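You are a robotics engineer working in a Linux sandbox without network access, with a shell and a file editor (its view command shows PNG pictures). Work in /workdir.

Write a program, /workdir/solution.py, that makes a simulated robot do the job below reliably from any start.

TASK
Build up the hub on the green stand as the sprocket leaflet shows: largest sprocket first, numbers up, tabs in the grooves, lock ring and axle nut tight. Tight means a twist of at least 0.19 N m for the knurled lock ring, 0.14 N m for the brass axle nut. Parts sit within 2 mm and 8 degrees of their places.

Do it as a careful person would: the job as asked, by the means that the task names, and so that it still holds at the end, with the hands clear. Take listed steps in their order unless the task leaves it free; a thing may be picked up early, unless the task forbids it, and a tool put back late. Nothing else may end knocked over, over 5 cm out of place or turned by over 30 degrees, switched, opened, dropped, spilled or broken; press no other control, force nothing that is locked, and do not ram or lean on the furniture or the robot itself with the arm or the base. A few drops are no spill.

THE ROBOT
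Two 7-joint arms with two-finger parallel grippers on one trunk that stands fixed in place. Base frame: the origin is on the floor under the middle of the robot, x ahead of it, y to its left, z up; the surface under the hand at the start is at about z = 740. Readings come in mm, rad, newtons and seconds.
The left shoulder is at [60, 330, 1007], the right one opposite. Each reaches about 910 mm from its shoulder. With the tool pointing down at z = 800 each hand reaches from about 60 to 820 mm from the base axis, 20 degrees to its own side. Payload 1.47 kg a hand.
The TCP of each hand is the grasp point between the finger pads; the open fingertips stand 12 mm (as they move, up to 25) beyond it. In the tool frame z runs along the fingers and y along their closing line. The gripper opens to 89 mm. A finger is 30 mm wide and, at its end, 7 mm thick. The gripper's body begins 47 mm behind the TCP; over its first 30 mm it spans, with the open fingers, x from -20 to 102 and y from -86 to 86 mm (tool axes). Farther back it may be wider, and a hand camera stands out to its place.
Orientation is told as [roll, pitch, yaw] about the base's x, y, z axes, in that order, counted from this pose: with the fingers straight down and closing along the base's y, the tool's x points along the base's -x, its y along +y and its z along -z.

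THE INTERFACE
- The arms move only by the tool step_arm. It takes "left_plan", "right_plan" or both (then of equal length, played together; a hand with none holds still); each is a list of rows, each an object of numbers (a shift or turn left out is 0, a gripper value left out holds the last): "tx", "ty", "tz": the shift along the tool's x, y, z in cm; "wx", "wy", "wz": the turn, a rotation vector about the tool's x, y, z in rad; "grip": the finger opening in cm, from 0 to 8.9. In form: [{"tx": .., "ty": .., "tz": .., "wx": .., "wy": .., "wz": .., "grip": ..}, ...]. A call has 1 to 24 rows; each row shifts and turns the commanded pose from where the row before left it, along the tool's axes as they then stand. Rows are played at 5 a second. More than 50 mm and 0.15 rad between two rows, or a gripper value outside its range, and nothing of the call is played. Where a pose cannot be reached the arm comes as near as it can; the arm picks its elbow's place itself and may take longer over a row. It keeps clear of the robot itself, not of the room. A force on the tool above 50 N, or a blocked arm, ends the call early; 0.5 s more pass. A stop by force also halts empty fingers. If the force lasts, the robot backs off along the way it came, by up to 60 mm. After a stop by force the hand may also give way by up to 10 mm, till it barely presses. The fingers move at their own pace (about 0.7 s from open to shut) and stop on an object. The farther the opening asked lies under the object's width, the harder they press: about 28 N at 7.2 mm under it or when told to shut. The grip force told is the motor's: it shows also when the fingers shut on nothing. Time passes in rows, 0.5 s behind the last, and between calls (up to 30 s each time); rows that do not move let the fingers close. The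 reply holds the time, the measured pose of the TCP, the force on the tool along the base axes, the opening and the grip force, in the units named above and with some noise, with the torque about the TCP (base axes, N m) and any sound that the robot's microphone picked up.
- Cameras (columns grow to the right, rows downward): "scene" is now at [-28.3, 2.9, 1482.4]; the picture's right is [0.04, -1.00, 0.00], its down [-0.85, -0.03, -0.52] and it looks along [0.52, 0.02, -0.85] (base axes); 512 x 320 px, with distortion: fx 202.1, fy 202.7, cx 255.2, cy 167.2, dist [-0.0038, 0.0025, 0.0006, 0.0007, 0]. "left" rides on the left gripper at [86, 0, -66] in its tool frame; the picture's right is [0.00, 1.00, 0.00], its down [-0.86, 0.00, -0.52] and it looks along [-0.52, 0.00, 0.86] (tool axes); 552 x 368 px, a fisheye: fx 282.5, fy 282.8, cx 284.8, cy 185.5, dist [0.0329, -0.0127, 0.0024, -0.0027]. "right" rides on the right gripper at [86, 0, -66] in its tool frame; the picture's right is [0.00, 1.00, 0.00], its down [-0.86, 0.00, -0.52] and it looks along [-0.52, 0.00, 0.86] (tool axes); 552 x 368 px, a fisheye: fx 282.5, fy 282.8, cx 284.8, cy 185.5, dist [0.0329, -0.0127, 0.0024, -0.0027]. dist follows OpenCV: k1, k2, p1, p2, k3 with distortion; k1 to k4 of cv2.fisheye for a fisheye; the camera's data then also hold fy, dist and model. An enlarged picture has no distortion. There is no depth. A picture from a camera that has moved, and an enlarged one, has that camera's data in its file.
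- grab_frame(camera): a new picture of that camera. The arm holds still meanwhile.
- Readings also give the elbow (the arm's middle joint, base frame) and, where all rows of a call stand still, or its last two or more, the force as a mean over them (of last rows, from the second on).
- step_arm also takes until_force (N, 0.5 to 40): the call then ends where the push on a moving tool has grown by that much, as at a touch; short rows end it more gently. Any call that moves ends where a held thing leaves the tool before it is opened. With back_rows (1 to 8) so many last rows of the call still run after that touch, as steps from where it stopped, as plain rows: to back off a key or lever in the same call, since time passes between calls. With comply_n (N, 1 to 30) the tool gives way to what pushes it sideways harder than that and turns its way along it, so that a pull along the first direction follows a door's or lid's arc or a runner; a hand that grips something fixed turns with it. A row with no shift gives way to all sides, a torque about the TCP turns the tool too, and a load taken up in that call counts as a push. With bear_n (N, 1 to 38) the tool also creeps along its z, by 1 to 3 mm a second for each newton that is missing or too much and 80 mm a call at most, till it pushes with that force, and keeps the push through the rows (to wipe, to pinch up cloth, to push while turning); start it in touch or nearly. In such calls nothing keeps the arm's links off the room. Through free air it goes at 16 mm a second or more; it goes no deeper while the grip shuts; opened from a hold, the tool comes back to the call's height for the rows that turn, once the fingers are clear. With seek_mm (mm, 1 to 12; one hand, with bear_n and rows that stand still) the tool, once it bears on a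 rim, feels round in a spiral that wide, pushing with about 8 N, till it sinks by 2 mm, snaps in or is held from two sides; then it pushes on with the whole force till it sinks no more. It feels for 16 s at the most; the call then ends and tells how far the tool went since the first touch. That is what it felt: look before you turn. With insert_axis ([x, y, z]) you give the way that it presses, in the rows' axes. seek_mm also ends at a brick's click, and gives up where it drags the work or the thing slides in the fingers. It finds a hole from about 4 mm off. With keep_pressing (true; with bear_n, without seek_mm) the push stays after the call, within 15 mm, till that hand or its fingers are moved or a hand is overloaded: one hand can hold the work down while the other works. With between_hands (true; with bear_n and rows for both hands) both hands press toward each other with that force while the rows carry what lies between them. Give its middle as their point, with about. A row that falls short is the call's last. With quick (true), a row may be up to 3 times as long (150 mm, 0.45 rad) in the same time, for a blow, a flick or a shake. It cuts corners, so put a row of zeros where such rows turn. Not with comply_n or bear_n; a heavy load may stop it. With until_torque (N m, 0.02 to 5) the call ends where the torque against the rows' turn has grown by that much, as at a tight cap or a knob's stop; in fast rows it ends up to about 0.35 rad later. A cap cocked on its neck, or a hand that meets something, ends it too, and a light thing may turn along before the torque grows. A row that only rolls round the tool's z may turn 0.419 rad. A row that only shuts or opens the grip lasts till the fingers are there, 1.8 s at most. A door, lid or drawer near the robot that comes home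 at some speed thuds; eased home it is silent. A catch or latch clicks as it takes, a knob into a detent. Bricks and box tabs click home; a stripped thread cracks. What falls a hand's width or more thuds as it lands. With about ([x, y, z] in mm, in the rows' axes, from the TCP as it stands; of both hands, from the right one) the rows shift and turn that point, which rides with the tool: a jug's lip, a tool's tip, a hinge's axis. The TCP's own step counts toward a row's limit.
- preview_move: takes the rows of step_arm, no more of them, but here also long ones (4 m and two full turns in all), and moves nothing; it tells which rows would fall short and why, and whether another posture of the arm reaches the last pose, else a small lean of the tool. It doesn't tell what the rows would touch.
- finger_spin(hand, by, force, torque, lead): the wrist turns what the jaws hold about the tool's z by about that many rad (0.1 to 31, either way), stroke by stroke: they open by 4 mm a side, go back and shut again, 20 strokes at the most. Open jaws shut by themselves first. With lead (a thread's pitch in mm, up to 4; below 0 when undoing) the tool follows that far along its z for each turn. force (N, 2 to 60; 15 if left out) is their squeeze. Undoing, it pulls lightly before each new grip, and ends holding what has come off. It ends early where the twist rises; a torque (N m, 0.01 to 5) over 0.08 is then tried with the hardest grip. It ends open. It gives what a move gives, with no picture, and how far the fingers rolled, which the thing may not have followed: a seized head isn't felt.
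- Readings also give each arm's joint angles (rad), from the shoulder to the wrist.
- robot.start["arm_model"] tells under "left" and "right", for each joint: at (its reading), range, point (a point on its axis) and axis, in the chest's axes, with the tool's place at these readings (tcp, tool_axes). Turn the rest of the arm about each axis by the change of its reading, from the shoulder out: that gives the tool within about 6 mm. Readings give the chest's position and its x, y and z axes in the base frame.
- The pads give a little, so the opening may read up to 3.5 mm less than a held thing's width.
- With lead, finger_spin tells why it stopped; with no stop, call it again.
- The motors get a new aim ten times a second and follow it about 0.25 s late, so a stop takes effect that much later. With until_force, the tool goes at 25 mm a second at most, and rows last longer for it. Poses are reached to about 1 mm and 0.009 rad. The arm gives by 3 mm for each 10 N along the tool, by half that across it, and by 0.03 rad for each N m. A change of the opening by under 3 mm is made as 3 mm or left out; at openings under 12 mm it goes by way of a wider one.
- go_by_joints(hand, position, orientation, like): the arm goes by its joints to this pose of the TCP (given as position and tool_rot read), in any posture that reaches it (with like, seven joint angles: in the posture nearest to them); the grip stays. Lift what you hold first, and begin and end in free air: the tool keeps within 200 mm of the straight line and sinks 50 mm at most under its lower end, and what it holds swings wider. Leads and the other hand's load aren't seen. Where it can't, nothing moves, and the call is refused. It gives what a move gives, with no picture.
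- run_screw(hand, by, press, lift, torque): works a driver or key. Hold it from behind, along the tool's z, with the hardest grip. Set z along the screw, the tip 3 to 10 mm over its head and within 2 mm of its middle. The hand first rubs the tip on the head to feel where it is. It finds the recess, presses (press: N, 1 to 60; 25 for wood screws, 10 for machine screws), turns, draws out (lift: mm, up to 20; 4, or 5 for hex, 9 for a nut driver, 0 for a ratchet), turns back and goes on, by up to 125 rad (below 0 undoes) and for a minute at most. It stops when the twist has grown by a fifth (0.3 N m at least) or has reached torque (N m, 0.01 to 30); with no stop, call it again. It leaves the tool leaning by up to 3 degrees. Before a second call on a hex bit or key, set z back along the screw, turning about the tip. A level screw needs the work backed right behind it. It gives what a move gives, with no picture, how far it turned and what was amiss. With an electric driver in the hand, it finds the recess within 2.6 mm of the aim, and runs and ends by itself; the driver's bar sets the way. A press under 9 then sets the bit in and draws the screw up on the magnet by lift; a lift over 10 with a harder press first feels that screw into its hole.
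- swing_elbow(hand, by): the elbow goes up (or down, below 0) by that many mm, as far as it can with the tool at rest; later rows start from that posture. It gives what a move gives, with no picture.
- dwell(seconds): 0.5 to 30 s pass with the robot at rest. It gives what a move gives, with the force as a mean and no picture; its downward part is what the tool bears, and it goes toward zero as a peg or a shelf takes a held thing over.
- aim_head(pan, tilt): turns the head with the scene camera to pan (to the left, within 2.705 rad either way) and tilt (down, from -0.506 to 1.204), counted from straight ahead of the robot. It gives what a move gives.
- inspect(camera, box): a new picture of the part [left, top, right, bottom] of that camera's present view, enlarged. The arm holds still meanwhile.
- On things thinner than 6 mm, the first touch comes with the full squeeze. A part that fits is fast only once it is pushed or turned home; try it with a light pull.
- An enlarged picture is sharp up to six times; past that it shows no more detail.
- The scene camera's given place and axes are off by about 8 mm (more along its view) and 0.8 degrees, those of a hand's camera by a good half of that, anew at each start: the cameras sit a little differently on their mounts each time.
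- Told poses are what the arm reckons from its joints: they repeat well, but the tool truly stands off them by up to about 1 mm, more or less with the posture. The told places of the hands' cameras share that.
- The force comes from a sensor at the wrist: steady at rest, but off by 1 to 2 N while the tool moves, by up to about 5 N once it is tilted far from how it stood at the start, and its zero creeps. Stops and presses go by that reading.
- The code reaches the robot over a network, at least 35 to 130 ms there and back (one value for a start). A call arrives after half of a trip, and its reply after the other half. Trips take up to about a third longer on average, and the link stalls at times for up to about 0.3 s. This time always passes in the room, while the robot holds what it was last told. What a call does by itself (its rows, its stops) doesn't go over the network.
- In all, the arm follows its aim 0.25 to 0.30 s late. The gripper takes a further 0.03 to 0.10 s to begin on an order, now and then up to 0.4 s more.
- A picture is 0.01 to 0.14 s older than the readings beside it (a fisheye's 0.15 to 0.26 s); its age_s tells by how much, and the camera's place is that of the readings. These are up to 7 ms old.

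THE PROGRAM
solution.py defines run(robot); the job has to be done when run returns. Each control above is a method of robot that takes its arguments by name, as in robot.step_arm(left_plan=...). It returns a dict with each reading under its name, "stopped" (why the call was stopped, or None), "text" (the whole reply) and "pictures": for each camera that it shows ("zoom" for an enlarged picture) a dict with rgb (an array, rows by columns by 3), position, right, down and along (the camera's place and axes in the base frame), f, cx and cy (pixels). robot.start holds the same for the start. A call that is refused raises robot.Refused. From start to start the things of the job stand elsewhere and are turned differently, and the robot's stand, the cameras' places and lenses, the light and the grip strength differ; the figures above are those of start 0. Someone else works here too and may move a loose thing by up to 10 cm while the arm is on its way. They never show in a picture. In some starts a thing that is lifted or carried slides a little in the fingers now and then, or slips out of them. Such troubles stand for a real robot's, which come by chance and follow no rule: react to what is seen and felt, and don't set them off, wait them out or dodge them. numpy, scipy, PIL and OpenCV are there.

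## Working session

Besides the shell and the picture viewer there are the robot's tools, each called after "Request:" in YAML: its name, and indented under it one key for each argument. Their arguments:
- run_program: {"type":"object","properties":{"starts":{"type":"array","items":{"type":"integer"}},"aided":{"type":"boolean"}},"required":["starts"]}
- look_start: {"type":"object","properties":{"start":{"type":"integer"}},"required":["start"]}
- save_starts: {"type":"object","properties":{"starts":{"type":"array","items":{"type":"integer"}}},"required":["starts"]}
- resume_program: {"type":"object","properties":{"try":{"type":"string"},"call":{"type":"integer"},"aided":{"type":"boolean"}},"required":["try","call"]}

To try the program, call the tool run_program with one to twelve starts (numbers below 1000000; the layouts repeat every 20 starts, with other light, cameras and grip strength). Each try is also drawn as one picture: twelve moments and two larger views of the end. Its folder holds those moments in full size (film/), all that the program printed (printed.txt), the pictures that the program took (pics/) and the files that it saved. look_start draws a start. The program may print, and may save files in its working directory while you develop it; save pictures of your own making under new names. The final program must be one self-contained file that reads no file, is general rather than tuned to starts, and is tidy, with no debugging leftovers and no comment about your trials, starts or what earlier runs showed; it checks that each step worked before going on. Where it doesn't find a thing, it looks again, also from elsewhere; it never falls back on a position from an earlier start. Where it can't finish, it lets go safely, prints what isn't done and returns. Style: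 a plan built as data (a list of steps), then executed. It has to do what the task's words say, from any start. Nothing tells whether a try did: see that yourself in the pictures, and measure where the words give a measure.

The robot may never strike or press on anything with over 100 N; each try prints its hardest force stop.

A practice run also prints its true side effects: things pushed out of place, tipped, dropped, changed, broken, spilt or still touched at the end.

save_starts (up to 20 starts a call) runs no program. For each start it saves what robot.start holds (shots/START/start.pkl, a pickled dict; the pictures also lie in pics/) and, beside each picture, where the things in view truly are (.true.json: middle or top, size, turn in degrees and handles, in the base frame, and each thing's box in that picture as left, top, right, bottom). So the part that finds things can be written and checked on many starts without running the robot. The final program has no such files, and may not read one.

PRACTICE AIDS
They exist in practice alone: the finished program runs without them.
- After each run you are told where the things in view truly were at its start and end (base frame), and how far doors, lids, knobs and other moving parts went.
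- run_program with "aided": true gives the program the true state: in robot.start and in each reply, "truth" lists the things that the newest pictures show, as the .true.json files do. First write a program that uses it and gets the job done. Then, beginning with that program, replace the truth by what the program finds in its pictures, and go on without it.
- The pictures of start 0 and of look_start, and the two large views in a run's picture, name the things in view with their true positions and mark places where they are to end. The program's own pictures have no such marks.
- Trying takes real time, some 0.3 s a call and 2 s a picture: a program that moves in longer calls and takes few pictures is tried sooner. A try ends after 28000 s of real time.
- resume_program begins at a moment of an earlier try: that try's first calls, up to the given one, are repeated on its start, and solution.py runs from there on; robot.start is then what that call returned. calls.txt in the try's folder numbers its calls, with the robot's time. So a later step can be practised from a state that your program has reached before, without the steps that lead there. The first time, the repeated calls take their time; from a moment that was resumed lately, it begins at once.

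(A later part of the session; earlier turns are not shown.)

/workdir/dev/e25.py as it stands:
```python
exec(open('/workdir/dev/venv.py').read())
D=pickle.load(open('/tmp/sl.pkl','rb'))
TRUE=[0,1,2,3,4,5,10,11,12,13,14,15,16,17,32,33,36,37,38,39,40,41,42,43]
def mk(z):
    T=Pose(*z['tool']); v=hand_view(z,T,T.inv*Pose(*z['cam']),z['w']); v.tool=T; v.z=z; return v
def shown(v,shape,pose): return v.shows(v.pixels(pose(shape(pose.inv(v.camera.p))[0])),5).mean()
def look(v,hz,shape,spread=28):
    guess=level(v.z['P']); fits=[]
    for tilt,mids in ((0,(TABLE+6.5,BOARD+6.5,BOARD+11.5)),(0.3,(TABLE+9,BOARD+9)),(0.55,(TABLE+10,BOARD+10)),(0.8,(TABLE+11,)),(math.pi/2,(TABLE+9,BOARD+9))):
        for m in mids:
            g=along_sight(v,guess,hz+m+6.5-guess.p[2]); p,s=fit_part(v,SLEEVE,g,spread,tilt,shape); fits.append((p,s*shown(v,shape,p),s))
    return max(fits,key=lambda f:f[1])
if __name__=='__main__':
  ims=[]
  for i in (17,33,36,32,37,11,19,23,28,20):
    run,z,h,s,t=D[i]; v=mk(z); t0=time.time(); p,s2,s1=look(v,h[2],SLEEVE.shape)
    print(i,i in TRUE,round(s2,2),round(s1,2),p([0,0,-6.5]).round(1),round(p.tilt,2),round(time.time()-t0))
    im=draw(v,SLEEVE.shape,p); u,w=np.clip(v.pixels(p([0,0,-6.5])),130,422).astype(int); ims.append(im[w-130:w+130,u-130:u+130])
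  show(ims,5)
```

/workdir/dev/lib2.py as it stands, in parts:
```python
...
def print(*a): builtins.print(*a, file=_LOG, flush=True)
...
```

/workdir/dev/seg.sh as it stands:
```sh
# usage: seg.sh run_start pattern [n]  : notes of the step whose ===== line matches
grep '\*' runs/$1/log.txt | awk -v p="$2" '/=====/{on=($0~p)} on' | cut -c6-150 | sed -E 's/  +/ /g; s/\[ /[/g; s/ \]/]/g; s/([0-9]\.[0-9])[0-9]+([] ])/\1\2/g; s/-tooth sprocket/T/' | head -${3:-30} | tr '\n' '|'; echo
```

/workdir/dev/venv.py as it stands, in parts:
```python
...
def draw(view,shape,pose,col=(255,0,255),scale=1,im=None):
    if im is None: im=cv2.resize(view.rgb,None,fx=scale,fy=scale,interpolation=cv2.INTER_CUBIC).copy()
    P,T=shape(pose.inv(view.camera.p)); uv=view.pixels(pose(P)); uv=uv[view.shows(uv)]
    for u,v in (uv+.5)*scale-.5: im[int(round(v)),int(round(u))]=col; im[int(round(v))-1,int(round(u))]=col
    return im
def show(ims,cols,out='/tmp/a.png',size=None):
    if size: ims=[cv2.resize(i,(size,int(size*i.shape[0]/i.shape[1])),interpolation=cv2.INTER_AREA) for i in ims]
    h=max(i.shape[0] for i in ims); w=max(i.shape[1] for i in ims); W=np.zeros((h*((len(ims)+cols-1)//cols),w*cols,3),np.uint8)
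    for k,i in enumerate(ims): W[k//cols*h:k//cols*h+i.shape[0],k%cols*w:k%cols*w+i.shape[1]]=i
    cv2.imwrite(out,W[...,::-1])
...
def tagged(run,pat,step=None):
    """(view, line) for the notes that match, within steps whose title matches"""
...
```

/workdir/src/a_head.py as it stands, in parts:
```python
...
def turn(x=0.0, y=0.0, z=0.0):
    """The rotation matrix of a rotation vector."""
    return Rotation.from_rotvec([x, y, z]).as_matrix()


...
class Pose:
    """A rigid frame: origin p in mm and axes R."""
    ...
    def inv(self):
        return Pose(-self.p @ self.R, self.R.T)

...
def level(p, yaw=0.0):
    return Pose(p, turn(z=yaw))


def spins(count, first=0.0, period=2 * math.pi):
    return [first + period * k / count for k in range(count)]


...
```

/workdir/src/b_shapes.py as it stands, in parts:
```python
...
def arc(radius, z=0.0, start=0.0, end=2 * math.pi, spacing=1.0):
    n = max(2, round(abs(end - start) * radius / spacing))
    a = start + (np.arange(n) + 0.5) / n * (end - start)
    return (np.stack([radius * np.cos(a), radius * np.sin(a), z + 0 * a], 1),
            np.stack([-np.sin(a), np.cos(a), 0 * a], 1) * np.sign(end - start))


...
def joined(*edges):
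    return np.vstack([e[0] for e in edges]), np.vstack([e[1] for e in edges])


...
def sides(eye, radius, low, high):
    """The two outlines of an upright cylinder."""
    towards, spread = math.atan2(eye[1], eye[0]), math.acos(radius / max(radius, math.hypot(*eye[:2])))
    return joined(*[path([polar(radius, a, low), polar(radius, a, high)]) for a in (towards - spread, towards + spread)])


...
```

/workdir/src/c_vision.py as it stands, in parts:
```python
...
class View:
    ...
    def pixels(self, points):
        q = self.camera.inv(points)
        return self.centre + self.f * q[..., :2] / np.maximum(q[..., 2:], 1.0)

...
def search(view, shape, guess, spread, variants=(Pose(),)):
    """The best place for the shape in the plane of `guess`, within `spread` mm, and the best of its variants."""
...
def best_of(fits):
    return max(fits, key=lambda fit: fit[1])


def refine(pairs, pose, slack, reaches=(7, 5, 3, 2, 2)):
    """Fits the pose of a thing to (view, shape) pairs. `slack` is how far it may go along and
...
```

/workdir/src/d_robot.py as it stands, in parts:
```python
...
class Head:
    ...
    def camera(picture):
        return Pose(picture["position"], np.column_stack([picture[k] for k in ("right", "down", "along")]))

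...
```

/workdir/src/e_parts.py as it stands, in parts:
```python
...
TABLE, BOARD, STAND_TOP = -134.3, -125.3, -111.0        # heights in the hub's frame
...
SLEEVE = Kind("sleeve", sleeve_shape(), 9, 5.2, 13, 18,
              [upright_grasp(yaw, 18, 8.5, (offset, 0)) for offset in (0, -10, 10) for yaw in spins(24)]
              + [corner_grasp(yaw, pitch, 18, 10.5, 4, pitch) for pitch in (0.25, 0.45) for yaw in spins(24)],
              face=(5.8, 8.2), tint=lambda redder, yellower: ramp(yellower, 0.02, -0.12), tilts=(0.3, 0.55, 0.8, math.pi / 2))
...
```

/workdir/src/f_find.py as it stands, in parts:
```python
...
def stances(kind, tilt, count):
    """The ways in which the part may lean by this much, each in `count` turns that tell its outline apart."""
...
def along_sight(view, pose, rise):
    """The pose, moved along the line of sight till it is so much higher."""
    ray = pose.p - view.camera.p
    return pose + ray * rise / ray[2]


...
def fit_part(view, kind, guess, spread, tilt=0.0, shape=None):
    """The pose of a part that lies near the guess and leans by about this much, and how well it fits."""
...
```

```bash
cd /workdir; grep -E '^#(7[4-9]|8[0-6]) ' runs/032_start2/log.txt | cut -c1-150; grep -A12 '^#215 ' runs/032_start10/log.txt | cut -c1-170;  grep -A8 '^#149 ' runs/032_start16/log.txt | cut -c1-150; grep -B8 '^#143 ' runs/032_start16/log.txt | cut -c1-150
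```

```text
#74 t=148.2 step r n=5 {'until_force': 12} p[473.5, -132.5, 795.5] r[0.002, 0.78, 3.124] F[-0.4, 0.2, -0.9] T[-0.02, -0.05, -0.03] w=46.3 gf=19.3 q7=-
#75 t=149.6 step r n=4  p[473.5, -133.2, 850.6] r[0.002, 0.78, 3.126] F[-0.4, 0.1, -0.6] T[-0.01, -0.03, -0.02] w=46.3 gf=19.3 q7=-0.764  
#76 t=152.8 step r n=12  p[429.5, 9.4, 943.9] r[0.005, 0.78, -3.137] F[-0.6, 0.1, -0.7] T[-0.03, -0.05, -0.02] w=46.3 gf=19.3 q7=-1.529  
#79 t=155.0 step r n=7  p[429.2, 7.6, 912.5] r[-0.071, 0.833, 3.1] F[-0.7, -0.1, -0.8] T[0.0, -0.07, 0.0] w=46.3 gf=19.5 q7=-1.276  
#80 t=160.3 step r n=24 {'until_force': 1.2} p[428.6, 8.2, 903.1] r[-0.071, 0.833, 3.1] F[-0.4, 0.0, -0.8] T[0.0, -0.04, -0.01] w=46.3 gf=19.6 q7=-1.2
#81 t=165.7 step r n=24 {'until_force': 1.2} p[429.0, 7.9, 894.4] r[-0.071, 0.833, 3.1] F[-0.4, 0.1, -0.9] T[-0.01, -0.05, -0.01] w=46.3 gf=19.5 q7=-1
#82 t=171.1 step r n=24 {'until_force': 2.5} p[429.2, 8.2, 865.0] r[-0.071, 0.833, 3.1] F[-0.4, 0.1, -0.7] T[-0.02, -0.04, -0.03] w=46.3 gf=19.9 q7=-1
#83 t=172.5 step r n=3  p[429.2, 8.2, 865.0] r[-0.071, 0.833, 3.1] F[-0.4, 0.1, 0.0] T[-0.01, -0.03, -0.01] w=52.8 gf=0.1 q7=-1.164  
#84 t=174.0 step r n=5  p[429.2, 7.9, 910.1] r[-0.071, 0.833, 3.1] F[-0.1, 0.0, -0.2] T[-0.01, -0.03, 0.0] w=52.8 gf=0.1 q7=-1.25  
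#86 t=178.6 step r n=23  p[321.1, -340.2, 1002.5] r[-0.011, 0.236, -2.023] F[-0.2, 0.4, 0.3] T[-0.07, -0.01, 0.01] w=52.8 gf=0.1 q7=-3.056  
#149 t=393.1 step r n=8  p[342.1, -145.5, 955.4] r[-0.017, 0.242, -1.571] F[0.0, 0.1, 0.0] T[-0.02, -0.01, 0.01] w=88.8 gf=0.0 q7=-1.435  
   * TROUBLE END the right arm did not get there: out of reach
   * ===== 2 12-tooth sprocket drop 0.15
#150 t=396.2 step r n=10  p[420.2, -289.2, 845.6] r[0.002, 0.001, -1.742] F[-0.1, 0.0, 0.0] T[-0.01, -0.02, 0.01] w=78.9 gf=0.0 q7=-1.34  
   * look 12-tooth sprocket [ 418.8  -285.4   764.12] -0.0 0.0 0.81
   * grasp right -1.4 0.0 [ 0.    0.   17.94] 12
#152 t=400.2 step r n=11  p[418.9, -285.1, 846.4] r[0.003, 0.004, -1.396] F[0.0, -0.1, 0.1] T[0.0, 0.0, 0.01] w=58.7 gf=0.0 q7=-1.674  
#153 t=401.4 step r n=3  p[418.5, -285.2, 807.1] r[0.005, 0.004, -1.396] F[-0.1, 0.2, 0.0] T[-0.04, -0.01, 0.01] w=58.7 gf=0.0 q7=-1.646  
   * again [ 418.74 -285.53  763.93] -0.0 0.0 0.84 0.89
#136 t=324.2 step r n=6  p[436.2, -40.3, 950.0] r[-0.002, -0.002, -1.571] F[0.0, 0.2, 0.0] T[-0.03, 0.0, 0.01] w=88.8 gf=0.2 q7=-0.89  
   * seat 13-tooth sprocket [-0.34 -0.26 -1.19] 0.32 130.8 0.29
#138 t=348.5 step r n=7  p[402.7, -130.6, 959.7] r[0.0, 0.25, -1.569] F[0.0, 0.2, 0.0] T[-0.04, -0.02, 0.01] w=88.8 gf=0.1 q7=-1.435  
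   * round 13-tooth sprocket 0.79[341. -82. 752.] 0.36[ 311. -122.  764.] 0.35[ 311. -194.  752.] 0.28[309.  40. 764.] 0.41[ 421. -291.  763.]
#140 t=374.9 step r n=8  p[340.6, -81.9, 832.8] r[-0.005, 0.0, -1.588] F[0.1, 0.0, -0.1] T[-0.01, 0.01, 0.01] w=82.8 gf=0.0 q7=-0.934  
   * look 13-tooth sprocket [341.3  -81.29 751.96] 0.63 0.0 0.74
   * grasp right -1.81 0.0 [ 0.    0.   15.95] -5.64
#142 t=377.6 step r n=5  p[341.1, -81.2, 832.8] r[0.002, 0.0, -1.809] F[-0.2, 0.0, 0.0] T[-0.03, -0.03, 0.01] w=62.7 gf=0.0 q7=-0.71  
#143 t=378.8 step r n=3  p[341.3, -81.2, 792.6] r[-0.003, 0.003, -1.81] F[-0.1, 0.2, 0.0] T[-0.04, -0.02, 0.02] w=62.7 gf=0.0 q7=-0.565  
```

```bash
cd /workdir; cat > dev/e28.py <<'E'
exec(open('/workdir/dev/e25.py').read().split("if __name__")[0])
shape=SLEEVE.shape
def lying(mid,fall): return Pose(mid,turn(z=fall)@turn(y=math.pi/2))*Pose([0,0,6.5])
ims=[]
for i,g in ((17,TABLE),(32,TABLE),(37,TABLE),(11,BOARD)):
    run,z,h,s,t=D[i]; v=mk(z); mid=along_sight(v,level(v.z['P']),h[2]+g+9-v.z['P'][2]); F=[]
    for fall in spins(36):
        st=lying([0,0,0],fall); p=search(v,shape,mid,28,[st]); q,s=refine([(v,shape)],p,[0,3,3,.15,0,0]); n=len(shape(q.inv(v.camera.p))[0]); F.append((q,s*min(1,n/200)**.5,s,n))
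    F.sort(key=lambda f:-f[1]); p=F[0][0]; print(i,[(round(a,2),round(b,2),n) for _,a,b,n in F[:4]],p([0,0,-6.5]),math.atan2(p.R[1,2],p.R[0,2]), v.f/np.linalg.norm(v.camera.p-p.p))
    u,w=np.clip(v.pixels(p([0,0,-6.5])),85,467).astype(int)
    im=draw(v,shape,p,scale=2); ims.append(im[2*w-165:2*w+165,2*u-165:2*u+165])
    im=cv2.resize(v.rgb,None,fx=2,fy=2,interpolation=cv2.INTER_CUBIC); ims.append(im[2*w-165:2*w+165,2*u-165:2*u+165])
show(ims[::2]+ims[1::2],4)
E
python3 dev/e28.py
```

```text
17 [(0.32, 0.32, 220), (0.32, 0.32, 220), (0.29, 0.29, 220), (0.29, 0.29, 220)] [368.06 408.32 748.9 ] -1.3868759883975579 8.351579066419072
32 [(0.48, 0.71, 90), (0.48, 0.71, 90), (0.35, 0.35, 219), (0.35, 0.35, 220)] [252.63 234.   749.81] -3.126070332957234 8.163445699605342
37 [(0.66, 0.66, 220), (0.65, 0.65, 220), (0.31, 0.31, 220), (0.29, 0.29, 220)] [254.85 235.75 749.81] 0.021846165161725488 8.366032475701042
11 [(0.68, 0.68, 220), (0.68, 0.68, 220), (0.41, 0.41, 220), (0.41, 0.41, 220)] [ 432.33 -119.03  758.94] 1.5489967540693121 8.512642462070492
```

View /tmp/a.png

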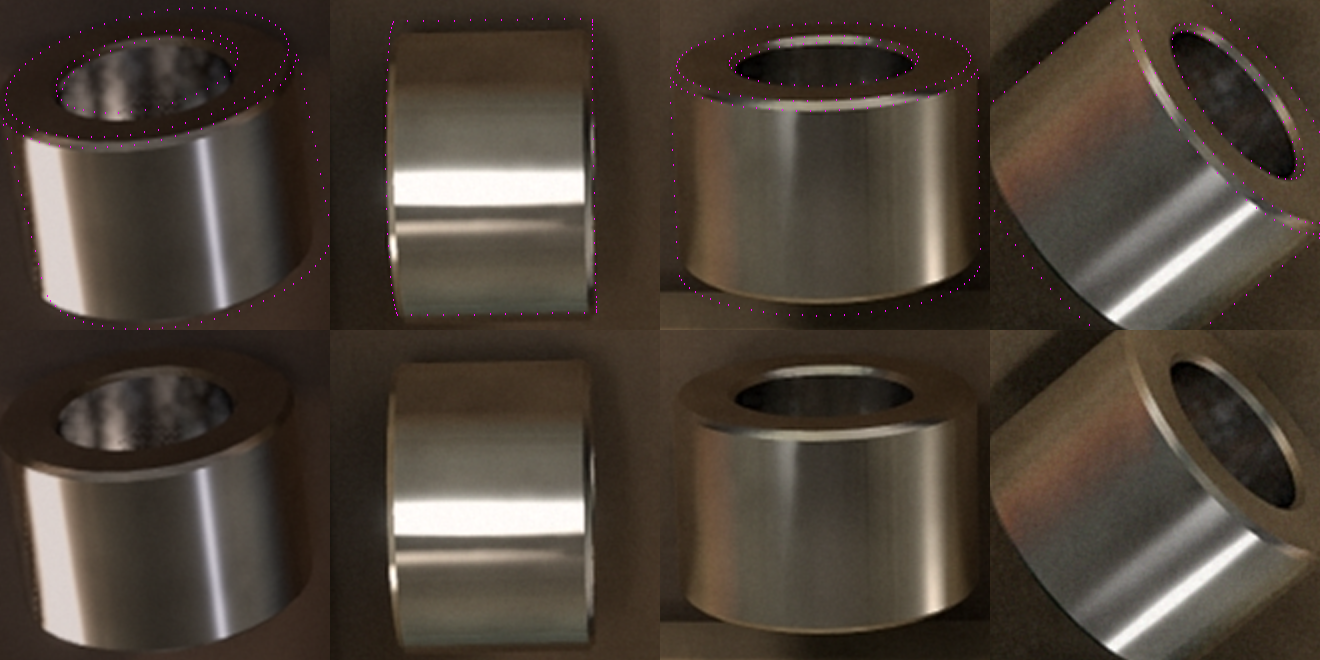

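```bash
cd /workdir; cat > dev/e29.py <<'E'
exec(open('/workdir/dev/e25.py').read().split("if __name__")[0])
def mkshape(H,R,B=5.2,c=0.45):
    def seen(eye):
        towards = math.atan2(eye[1], eye[0])
        edges = [sides(eye, R, -H+.5, -0.5)]
        for z, inwards in ((0.0, -1), (-H, 1)):
            edges.append(arc(R, z + c * inwards, towards - 1.45, towards + 1.45, 0.8))
            if (z - eye[2]) * inwards > 0.2 * np.linalg.norm(eye):
                edges += [arc(R-c+.02, z, spacing=0.8), arc(B+.32, z, spacing=0.8), arc(B, z + 0.33 * inwards, towards + 1.64, towards + 4.64, 0.8)]
        return joined(*edges)
    return seen
def lying(mid,fall): return Pose(mid,turn(z=fall)@turn(y=math.pi/2))*Pose([0,0,6])
base={}; sh=mkshape(12,9)
for i in (17,33,36,37,11,0,1):
    run,z,h,s,t=D[i]; v=mk(z); g=BOARD if i==11 else TABLE; mid=along_sight(v,level(v.z['P']),h[2]+g+9-v.z['P'][2]); F=[]
    for st in ([lying([0,0,0],f) for f in spins(36)] if i>1 else [Pose([0,0,6])*s for s in stances(SLEEVE,.55,1)]):
        p=search(v,sh,mid,32,[st]); q,s=refine([(v,sh)],p,[3,3,3,.15,.15,0]); n=len(sh(q.inv(v.camera.p))[0]); F.append((q,s*min(1,n/200)**.5))
    base[i]=(v,best_of(F)[0],h[2]+g)
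for i in (2,4,5,13,14,15,16,38,39,41,42,43):
    run,z,h,s,t=D[i]; v=mk(z); g=TABLE if i in (2,4,5,39) else BOARD; p,s=fit_part(v,SLEEVE,along_sight(v,level(v.z['P']),h[2]+g+12-v.z['P'][2]),25,0,sh); base[i]=(v,p,h[2]+g)
for H,R in ((13,9),(12.5,9),(12,9),(11.5,9),(12,8.85),(12,9.15)):
    sh=mkshape(H,R); out=[]
    for i,(v,p,g) in base.items():
        for _ in range(3): p,s=refine([(v,sh)],p,[5,5,5,.1,.1,0],(5,3,2,2))
        out.append((s,p([0,0,-H/2])[2]-g,p.tilt))
    o=np.array(out); print(H,R,'lying',o[:5,0],o[:5,1].round(1),o[:5,2],'tilted',o[5:7].ravel(),'upright',o[7:,0].mean().round(2),(o[7:,1]-H/2).round(1))
E
python3 dev/e29.py
```

```text
13 9 lying [0.61 0.65 0.66 0.7  0.51] [ 7.8  7.3 -0.6  7.2  4.4] [1.56 1.57 1.6  1.57 1.58] tilted [0.76 9.25 0.6  0.76 9.17 0.59] upright 0.76 [-1.1  5.  -1.8 -1.7 -1.1 -0.7 -0.9 -0.5 -0.6 -0.5 -0.4 -1.7]
12.5 9 lying [0.69 0.66 0.77 0.77 0.54] [5.2 3.9 5.  5.6 8.8] [1.55 1.55 1.58 1.56 1.57] tilted [0.75 8.51 0.59 0.74 9.35 0.59] upright 0.78 [ 0.1  5.5 -1.6 -0.4 -1.  -0.5 -0.6  0.   0.6  0.4 -0.6 -1.6]
12 9 lying [0.74 0.78 0.44 0.76 0.81] [8.9 7.7 3.1 8.5 8.3] [1.56 1.57 1.57 1.57 1.57] tilted [0.79 9.86 0.6  0.73 9.59 0.59] upright 0.78 [ 1.6  5.5 -0.7 -0.7  0.3  0.3  0.1  0.3  0.5  0.6  0.8 -0.9]
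11.5 9 lying [0.64 0.68 0.4  0.7  0.53] [7.4 7.4 5.9 7.1 8. ] [1.56 1.57 1.55 1.57 1.57] tilted [ 0.75 10.66  0.6   0.74  9.78  0.59] upright 0.76 [2.  6.2 0.5 0.6 1.5 1.2 0.9 1.2 1.2 1.7 2.  0.7]
12 8.85 lying [0.75 0.78 0.44 0.79 0.84] [10.   8.7  3.9 10.   9.4] [1.56 1.57 1.58 1.57 1.57] tilted [ 0.83 12.08  0.59  0.77 11.87  0.59] upright 0.83 [3.1 2.8 1.3 1.4 1.7 2.7 2.3 2.2 3.7 2.6 2.2 1.2]
12 9.15 lying [0.67 0.72 0.44 0.69 0.7 ] [7.9 6.7 2.6 8.  8.2] [1.57 1.58 1.57 1.57 1.56] tilted [0.74 8.07 0.6  0.67 9.87 0.58] upright 0.77 [-1.9  3.2 -2.6 -2.6 -1.2 -1.5 -1.7 -1.3 -1.9 -1.1 -0.5 -2.3]
```

```bash
cd /workdir; cat > dev/e30.py <<'E'
exec(open('/workdir/dev/e29.py').read().split("for H,R in")[0].replace("(2,4,5,13,","(12,2,5,13,").replace("(17,33,36,37","(17,33,37,37"))
for a in ((12,9,5.2,.45),(12,9,5.3,.45),(12,9,5.3,.55),(12,9,5.25,.5),(12,9,5.4,.45),(12,9,5.3,.6)):
    sh=mkshape(*a); out=[]
    for i,(v,p,g) in base.items():
        for _ in range(3): p,s=refine([(v,sh)],p,[5,5,5,.1,.1,0],(5,3,2,2))
        out.append((s,p([0,0,-6])[2]-g,p.tilt))
    o=np.array(out); print(a,'lying',o[:4,0],o[:4,1].round(1),'tilted',o[4:6].ravel(),'upright',o[6:,0].mean().round(2),(o[6:,1]-6).round(1))
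E
python3 dev/e30.py; grep -h -E 'spun|thread' runs/031_start[35]/log.txt | cut -c1-120
```

```text
(12, 9, 5.2, 0.45) lying [0.74 0.78 0.76 0.81] [8.9 7.7 8.5 8.3] tilted [0.79 9.86 0.6  0.73 9.59 0.59] upright 0.8 [ 4.5  1.6 -0.7 -0.7  0.3  0.3  0.1  0.3  0.5  0.6  0.8 -0.9]
(12, 9, 5.3, 0.45) lying [0.77 0.81 0.77 0.82] [8.7 7.6 8.3 7.8] tilted [0.83 9.9  0.6  0.8  9.41 0.59] upright 0.84 [ 4.1  0.7 -1.2 -1.  -0.6 -0.  -0.2 -0.7  0.2  0.3  0.  -1.5]
(12, 9, 5.3, 0.55) lying [0.67 0.72 0.67 0.73] [9.5 8.3 9.2 8.2] tilted [ 0.75 10.92  0.59  0.75 11.27  0.62] upright 0.79 [5.3 0.6 0.3 0.9 0.2 1.6 1.  0.7 2.  1.6 0.7 0.1]
(12, 9, 5.25, 0.5) lying [0.73 0.76 0.73 0.77] [9.2 8.1 8.7 8.2] tilted [ 0.79 10.54  0.6   0.67 10.13  0.59] upright 0.8 [ 4.9  0.7 -0.5 -0.2  0.2  0.4 -0.   0.4  0.9  0.6  0.7 -1.4]
(12, 9, 5.4, 0.45) lying [0.75 0.82 0.76 0.83] [8.6 7.6 8.2 7.4] tilted [0.81 9.52 0.6  0.76 9.32 0.59] upright 0.85 [ 3.6 -0.6 -1.8 -1.  -1.4  0.  -0.2 -1.6  0.1  0.4 -0.6 -1.5]
(12, 9, 5.3, 0.6) lying [0.65 0.69 0.63 0.71] [10.   8.6  9.8  8.6] tilted [ 0.71 10.45  0.58  0.66 11.88  0.62] upright 0.75 [ 5.8  0.8 -0.3  1.3  0.5  1.9  1.5  1.4  2.6  2.2  1.   0.6]
   * thread [0.   0.04 4.46] 0.75
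   * spun 2.89 [0.57 0.81 2.36] the twist at the wrist rose to the torque asked for
   * thread [ 0.06  0.15 28.84] 23.8
   * spun 3.08 [ 0.07  0.61 26.05] None
   * spun 5.86 [ 0.37  0.28 24.15] the twist at the wrist rose to the torque asked for
   * thread [0.34 0.09 4.51] 0.75
   * spun 2.97 [-0.04  0.49  0.81] the twist at the wrist rose to the torque asked for
   * thread [-0.25  0.01 29.05] 23.8
   * spun 3.08 [-0.54  0.92 26.05] None
   * spun 6.0 [ 0.11  0.59 23.05] None
   * spun 6.01 [ 0.53  0.6  23.15] the twist at the wrist rose to the torque asked for
```

```bash
cd /workdir; for r in 031_start3 031_start5 032_start7 032_start9 032_start10 032_start12 032_start13; do echo -n "$r: "; grep -E '\* (grasp|=====)' runs/$r/log.txt | awk '/=====/{k=$4; next} {if ($NF<12) printf "%s %s, ", k, $NF}'; echo; done; sh dev/seg.sh 032_start7 19-tooth 22; sh dev/seg.sh 032_start13 17-tooth 22; grep -B3 'fingers did not close' runs/032_start{7,13,9}/log.txt | grep -o '^runs/032_start[0-9]*\|p\[[^]]*\]\| w=[0-9.]*\|STOP.\{12\}' | tr '\n' ' ' | sed 's/runs.032_start/\n/g' | cut -c1-80 | awk 'NF>1' | head -24
```

```text
031_start3: 
031_start5: 
032_start7:  7.47, 19-tooth 5.06, 19-tooth 7.76, 19-tooth 7.18, 19-tooth 9.21, spacer -5.34, spacer -5.24, 
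032_start9: 17-tooth -10.09, 17-tooth -10.2, 17-tooth -10.07, 17-tooth -9.94, sleeve 11.48, 
032_start10: sleeve 11.85, sleeve -0.87, sleeve -27.21, sleeve -20.69, sleeve -0.29, 
032_start12: 
032_start13: 24-tooth -3.79, 17-tooth 7.89, 17-tooth 8.33, 
===== 0 19T drop 0.4|look 19T [534.1 -161. 762.3] 0.0 0.0 0.83|grasp right -1.8 0.0 [0. 0. 10.2] 12|again [534.3 -161.1 762.0] 0.0 0.0 0.7 0.85|TROUBLE dropped|round 19T 0.67[493. -105. 751.]|look 19T [493.0 -105.0 750.4] 0.1 0.0 0.62|grasp right -0.1 0.0 [0. 0. 10.2] 5.06|again [493.2 -104.9 749.9] 0.1 0.0 0.5 0.62|TROUBLE the fingers did not close on the 19T as they should|round 19T 0.63[495. -100. 751.]|look 19T [495.5 -100. 750.6] 0.1 0.0 0.61|grasp right -0.1 0.0 [0. 0. 10.2] 7.76|again [495.7 -99.9 750.4] 0.1 0.0 0.6 0.65|TROUBLE the fingers did not close on the 19T as they should|round 19T 0.64[497. -96. 751.]|look 19T [497.5 -95.9 750.6] 0.1 0.0 0.63|grasp right -0.1 0.0 [0. 0. 10.2] 7.18|again [497.5 -95.9 750.4] 0.1 0.0 0.6 0.66|TROUBLE the fingers did not close on the 19T as they should|round 19T 0.68[499. -90. 751.]|look 19T [498.9 -90.7 750.5] 0.1 0.0 0.61|
===== 1 17T drop 0.4|look 17T [344.9 190.0 763.4] -0.0 0.0 0.86|grasp left 1.4 0.0 [0. 0. 12.2] 12|again [344.9 190.1 763.0] -0.0 0.0 0.8 0.9|TROUBLE dropped|round 17T 0.65[374. 97. 763.] 0.31[258. 93. 763.] 0.31[481. 171. 742.] 0.30[252. 231. 763.] 0.30[258. 161. 763.]|look 17T [373.2 97.2 761.8] -2.7 0.3 0.81|grasp right -1.6 0.0 [0. 0. 12.2] 12|again [373.2 97.1 761.2] -2.7 0.2 0.7 0.82|TROUBLE the fingers did not close on the 17T as they should|round 17T 0.68[374. 98. 763.] 0.38[252. 4. 742.] 0.31[253. 232. 763.] 0.30[258. 92. 763.] 0.28[480. 174. 742.]|look 17T [374.1 97. 761.7] 1.3 0.2 0.81|grasp right -1.7 0.0 [0. 0. 12.2] 7.89|again [374.1 96.9 761.5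] 1.3 0.2 0.8 0.83|TROUBLE the fingers did not close on the 17T as they should|round 17T 0.67[374. 97. 763.] 0.39[251. 4. 742.] 0.31[258. 93. 763.] 0.30[252. 232. 763.] 0.28[480. 173. 742.]|look 17T [374.6 96.9 761.8] -2.7 0.2 0.82|grasp right -1.6 0.0 [0. 0. 12.2] 12|again [374.3 97.0 761.9] -2.7 0.2 0.7 0.84|TROUBLE the fingers did not close on the 17T as they should|round 17T 0.66[374. 98. 763.] 0.37[251. 4. 742.] 0.31[257. 93. 763.] 0.30[251. 232. 763.] 0.28[479. 173. 742.]|look 17T [374.5 97.2 762.1] 1.3 0.2 0.83|
7 p[493.5, -104.5, 762.1]  w=84.7 STOP 8 (right):  
7 p[493.6, -104.8, 764.3]  w=84.7 
7 p[495.2, -103.5, 768.2]  w=71.8 
7 p[496.0, -99.1, 762.3]  w=84.7 STOP 7 (right):  
7 p[495.8, -99.5, 764.4]  w=84.4 
7 p[498.0, -99.4, 768.0]  w=71.1 
7 p[497.6, -96.2, 762.2]  w=84.4 STOP 8 (right):  
7 p[498.3, -96.4, 765.0]  w=84.4 
7 p[499.1, -93.8, 768.2]  w=71.4 
7 p[498.6, -90.6, 765.0]  w=85.1 STOP 8 (right):  
7 p[498.6, -90.9, 767.2]  w=84.7 
7 p[499.9, -89.8, 770.1]  w=71.4 
7 p[499.3, -90.5, 764.9]  w=85.1 STOP 8 (right):  
7 p[499.1, -90.6, 766.6]  w=84.7 
7 p[500.3, -89.3, 770.1]  w=71.4 
7 p[434.5, 10.2, 864.5]  w=47.9 STOP 7 (left): F 
7 p[434.8, 10.2, 865.6]  w=47.9 
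7 p[434.0, 10.0, 867.5]  w=36.5 
13 p[373.0, 101.2, 777.5]  w=78.7 STOP 7 (right):  
13 p[373.3, 100.6, 779.7]  w=78.7 
13 p[372.0, 102.0, 781.4]  w=65.4 
13 p[374.0, 100.7, 778.5]  w=78.7 STOP 7 (right):  
13 p[374.0, 100.6, 780.8]  w=78.7 
13 p[374.1, 100.9, 781.8]  w=65.4 
```

```bash
cd /workdir; grep -B3 -m2 'fingers did not close' runs/032_start7/log.txt | cut -c1-175;  grep -B3 -m1 'fingers did not close' runs/032_start13/log.txt | cut -c1-175; for s in 6 11 1; do grep -A2 "until_force': 3}.*STOP" runs/032_start$s/log.txt | head -3 | cut -c1-175; done
cat > dev/e31.py <<'E'
exec(open('/workdir/dev/venv.py').read())
ims=[]
for run,pat,st,k in (('032_start13','look 17','17-tooth',1),('032_start9','look 17','17-tooth',1),('032_start7','look 19','19-tooth',1),('032_start11','look 28','28-tooth',1),('032_start1','look 12','12-tooth',1),('032_start12','look spacer','spacer',1),('032_start9','look axle','nut',1),('032_start7','look spacer','spacer',1)):
    T=tagged(run,pat,st); v,l=T[min(k,len(T)-1)]; print(run,l.strip()[:80]); ims.append(v.rgb)
show(ims,4,size=300)
E
python3 dev/e31.py
```

```text
#71 t=149.1 step r n=8 {'until_force': 3} p[493.5, -104.5, 762.1] r[0.0, 0.002, -0.152] F[-0.2, 0.6, 0.9] T[-0.08, -0.02, -0.01] w=84.7 gf=0.2 q7=-2.36 STOP 8 (right): F 
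#72 t=150.3 step r n=3  p[493.6, -104.8, 764.3] r[0.0, 0.002, -0.143] F[0.2, 0.0, 0.0] T[0.0, 0.03, 0.0] w=84.7 gf=0.0 q7=-2.37  
#73 t=152.3 step r n=3  p[495.2, -103.5, 768.2] r[0.007, 0.0, -0.146] F[0.5, 0.1, 6.0] T[0.19, 0.05, -0.01] w=71.8 gf=3.4 q7=-2.374  
   * TROUBLE the fingers did not close on the 19-tooth sprocket as they should
--
#85 t=202.0 step r n=7 {'until_force': 3} p[496.0, -99.1, 762.3] r[-0.002, 0.004, -0.133] F[-0.1, 0.6, 0.5] T[-0.11, 0.01, -0.01] w=84.7 gf=0.1 q7=-2.361 STOP 7 (right): F 
#86 t=203.2 step r n=3  p[495.8, -99.5, 764.4] r[0.0, 0.004, -0.133] F[0.5, 0.1, -0.4] T[-0.02, 0.09, 0.0] w=84.4 gf=0.1 q7=-2.365  
#87 t=204.6 step r n=3  p[498.0, -99.4, 768.0] r[0.005, 0.0, -0.133] F[0.3, -0.6, 5.0] T[0.08, -0.01, 0.0] w=71.1 gf=1.6 q7=-2.37  
   * TROUBLE the fingers did not close on the 19-tooth sprocket as they should
#116 t=296.7 step r n=8 {'until_force': 3} p[373.0, 101.2, 777.5] r[0.009, -0.295, -1.69] F[-0.1, 1.1, 0.6] T[-0.07, 0.05, -0.02] w=78.7 gf=0.3 q7=-0.119 STOP 7 (right): F 
#117 t=297.9 step r n=3  p[373.3, 100.6, 779.7] r[0.011, -0.295, -1.69] F[0.2, 0.4, -0.3] T[-0.08, 0.04, -0.01] w=78.7 gf=0.0 q7=-0.119  
#118 t=299.3 step r n=3  p[372.0, 102.0, 781.4] r[0.007, -0.291, -1.686] F[-1.7, 1.1, 2.6] T[-0.02, 0.15, 0.0] w=65.4 gf=2.1 q7=-0.122  
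   * TROUBLE the fingers did not close on the 17-tooth sprocket as they should
#121 t=270.4 step r n=8 {'until_force': 3} p[484.5, -90.4, 863.9] r[-0.003, 0.0, -1.721] F[-0.8, -0.5, 1.0] T[0.04, -0.08, 0.0] w=62.8 gf=0.0 q7=-0.77 STOP 6 (right): F 
#122 t=271.6 step r n=3  p[484.6, -90.3, 865.8] r[-0.003, -0.001, -1.721] F[-0.1, -0.3, 0.0] T[0.05, -0.03, 0.0] w=62.8 gf=0.0 q7=-0.773  
#123 t=273.1 step r n=3  p[484.5, -90.3, 865.8] r[0.005, -0.002, -1.721] F[0.3, -0.5, 0.0] T[0.08, 0.03, -0.02] w=48.8 gf=0.1 q7=-0.768  
#220 t=794.5 step r n=10 {'until_force': 3} p[473.5, -170.1, 776.4] r[-0.005, 0.002, -1.61] F[-0.4, 0.3, 0.2] T[-0.05, -0.06, 0.02] w=16.8 gf=19.8 q7=-1.283 STOP 10 (right): F
#221 t=796.0 step r n=3  p[473.5, -170.2, 776.4] r[-0.005, 0.002, -1.61] F[-0.2, 0.4, 0.3] T[-0.06, -0.04, 0.02] w=22.4 gf=0.0 q7=-1.283  
#222 t=797.7 step r n=5  p[472.9, -169.8, 821.5] r[-0.005, 0.002, -1.61] F[0.0, 0.6, -0.3] T[-0.1, -0.01, 0.01] w=22.4 gf=0.0 q7=-1.225  
#203 t=683.6 step r n=10 {'until_force': 3} p[323.6, -120.6, 776.2] r[-0.003, 0.007, -1.574] F[-1.1, -0.5, 1.0] T[0.1, -0.1, 0.0] w=16.8 gf=20.2 q7=-0.956 STOP 10 (right): F 
#204 t=685.0 step r n=3  p[323.6, -120.6, 776.2] r[-0.003, 0.007, -1.574] F[-0.7, -0.4, 0.2] T[0.07, -0.09, 0.0] w=22.4 gf=0.0 q7=-0.956  
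#205 t=686.6 step r n=5  p[323.3, -120.3, 821.6] r[-0.003, 0.007, -1.574] F[-0.9, -0.4, 0.4] T[0.06, -0.13, 0.0] w=22.4 gf=0.2 q7=-1.117  
032_start13 * look 17-tooth sprocket [373.28  97.29 761.85] -2.73 0.3 0.81
032_start9 * look 17-tooth sprocket [386.87  88.72 762.92] -1.55 0.33 0.87
032_start7 * look 19-tooth sprocket [ 493.07 -105.03  750.46] 0.11 0.0 0.62
032_start11 * look 28-tooth sprocket [459.96 315.35 763.09] -0.0 0.08 0.29
032_start1 * look 12-tooth sprocket [378.76 -46.8  760.23] 1.92 0.28 0.44
032_start12 * look spacer ring [406.86  62.5  762.  ] 0.0 0.0 0.83
032_start9 * look axle nut [ 331.34 -174.52  758.77] 0.01 0.01 0.93
032_start7 * look spacer ring [307.72  91.97 761.85] 0.0 0.0 0.93
```

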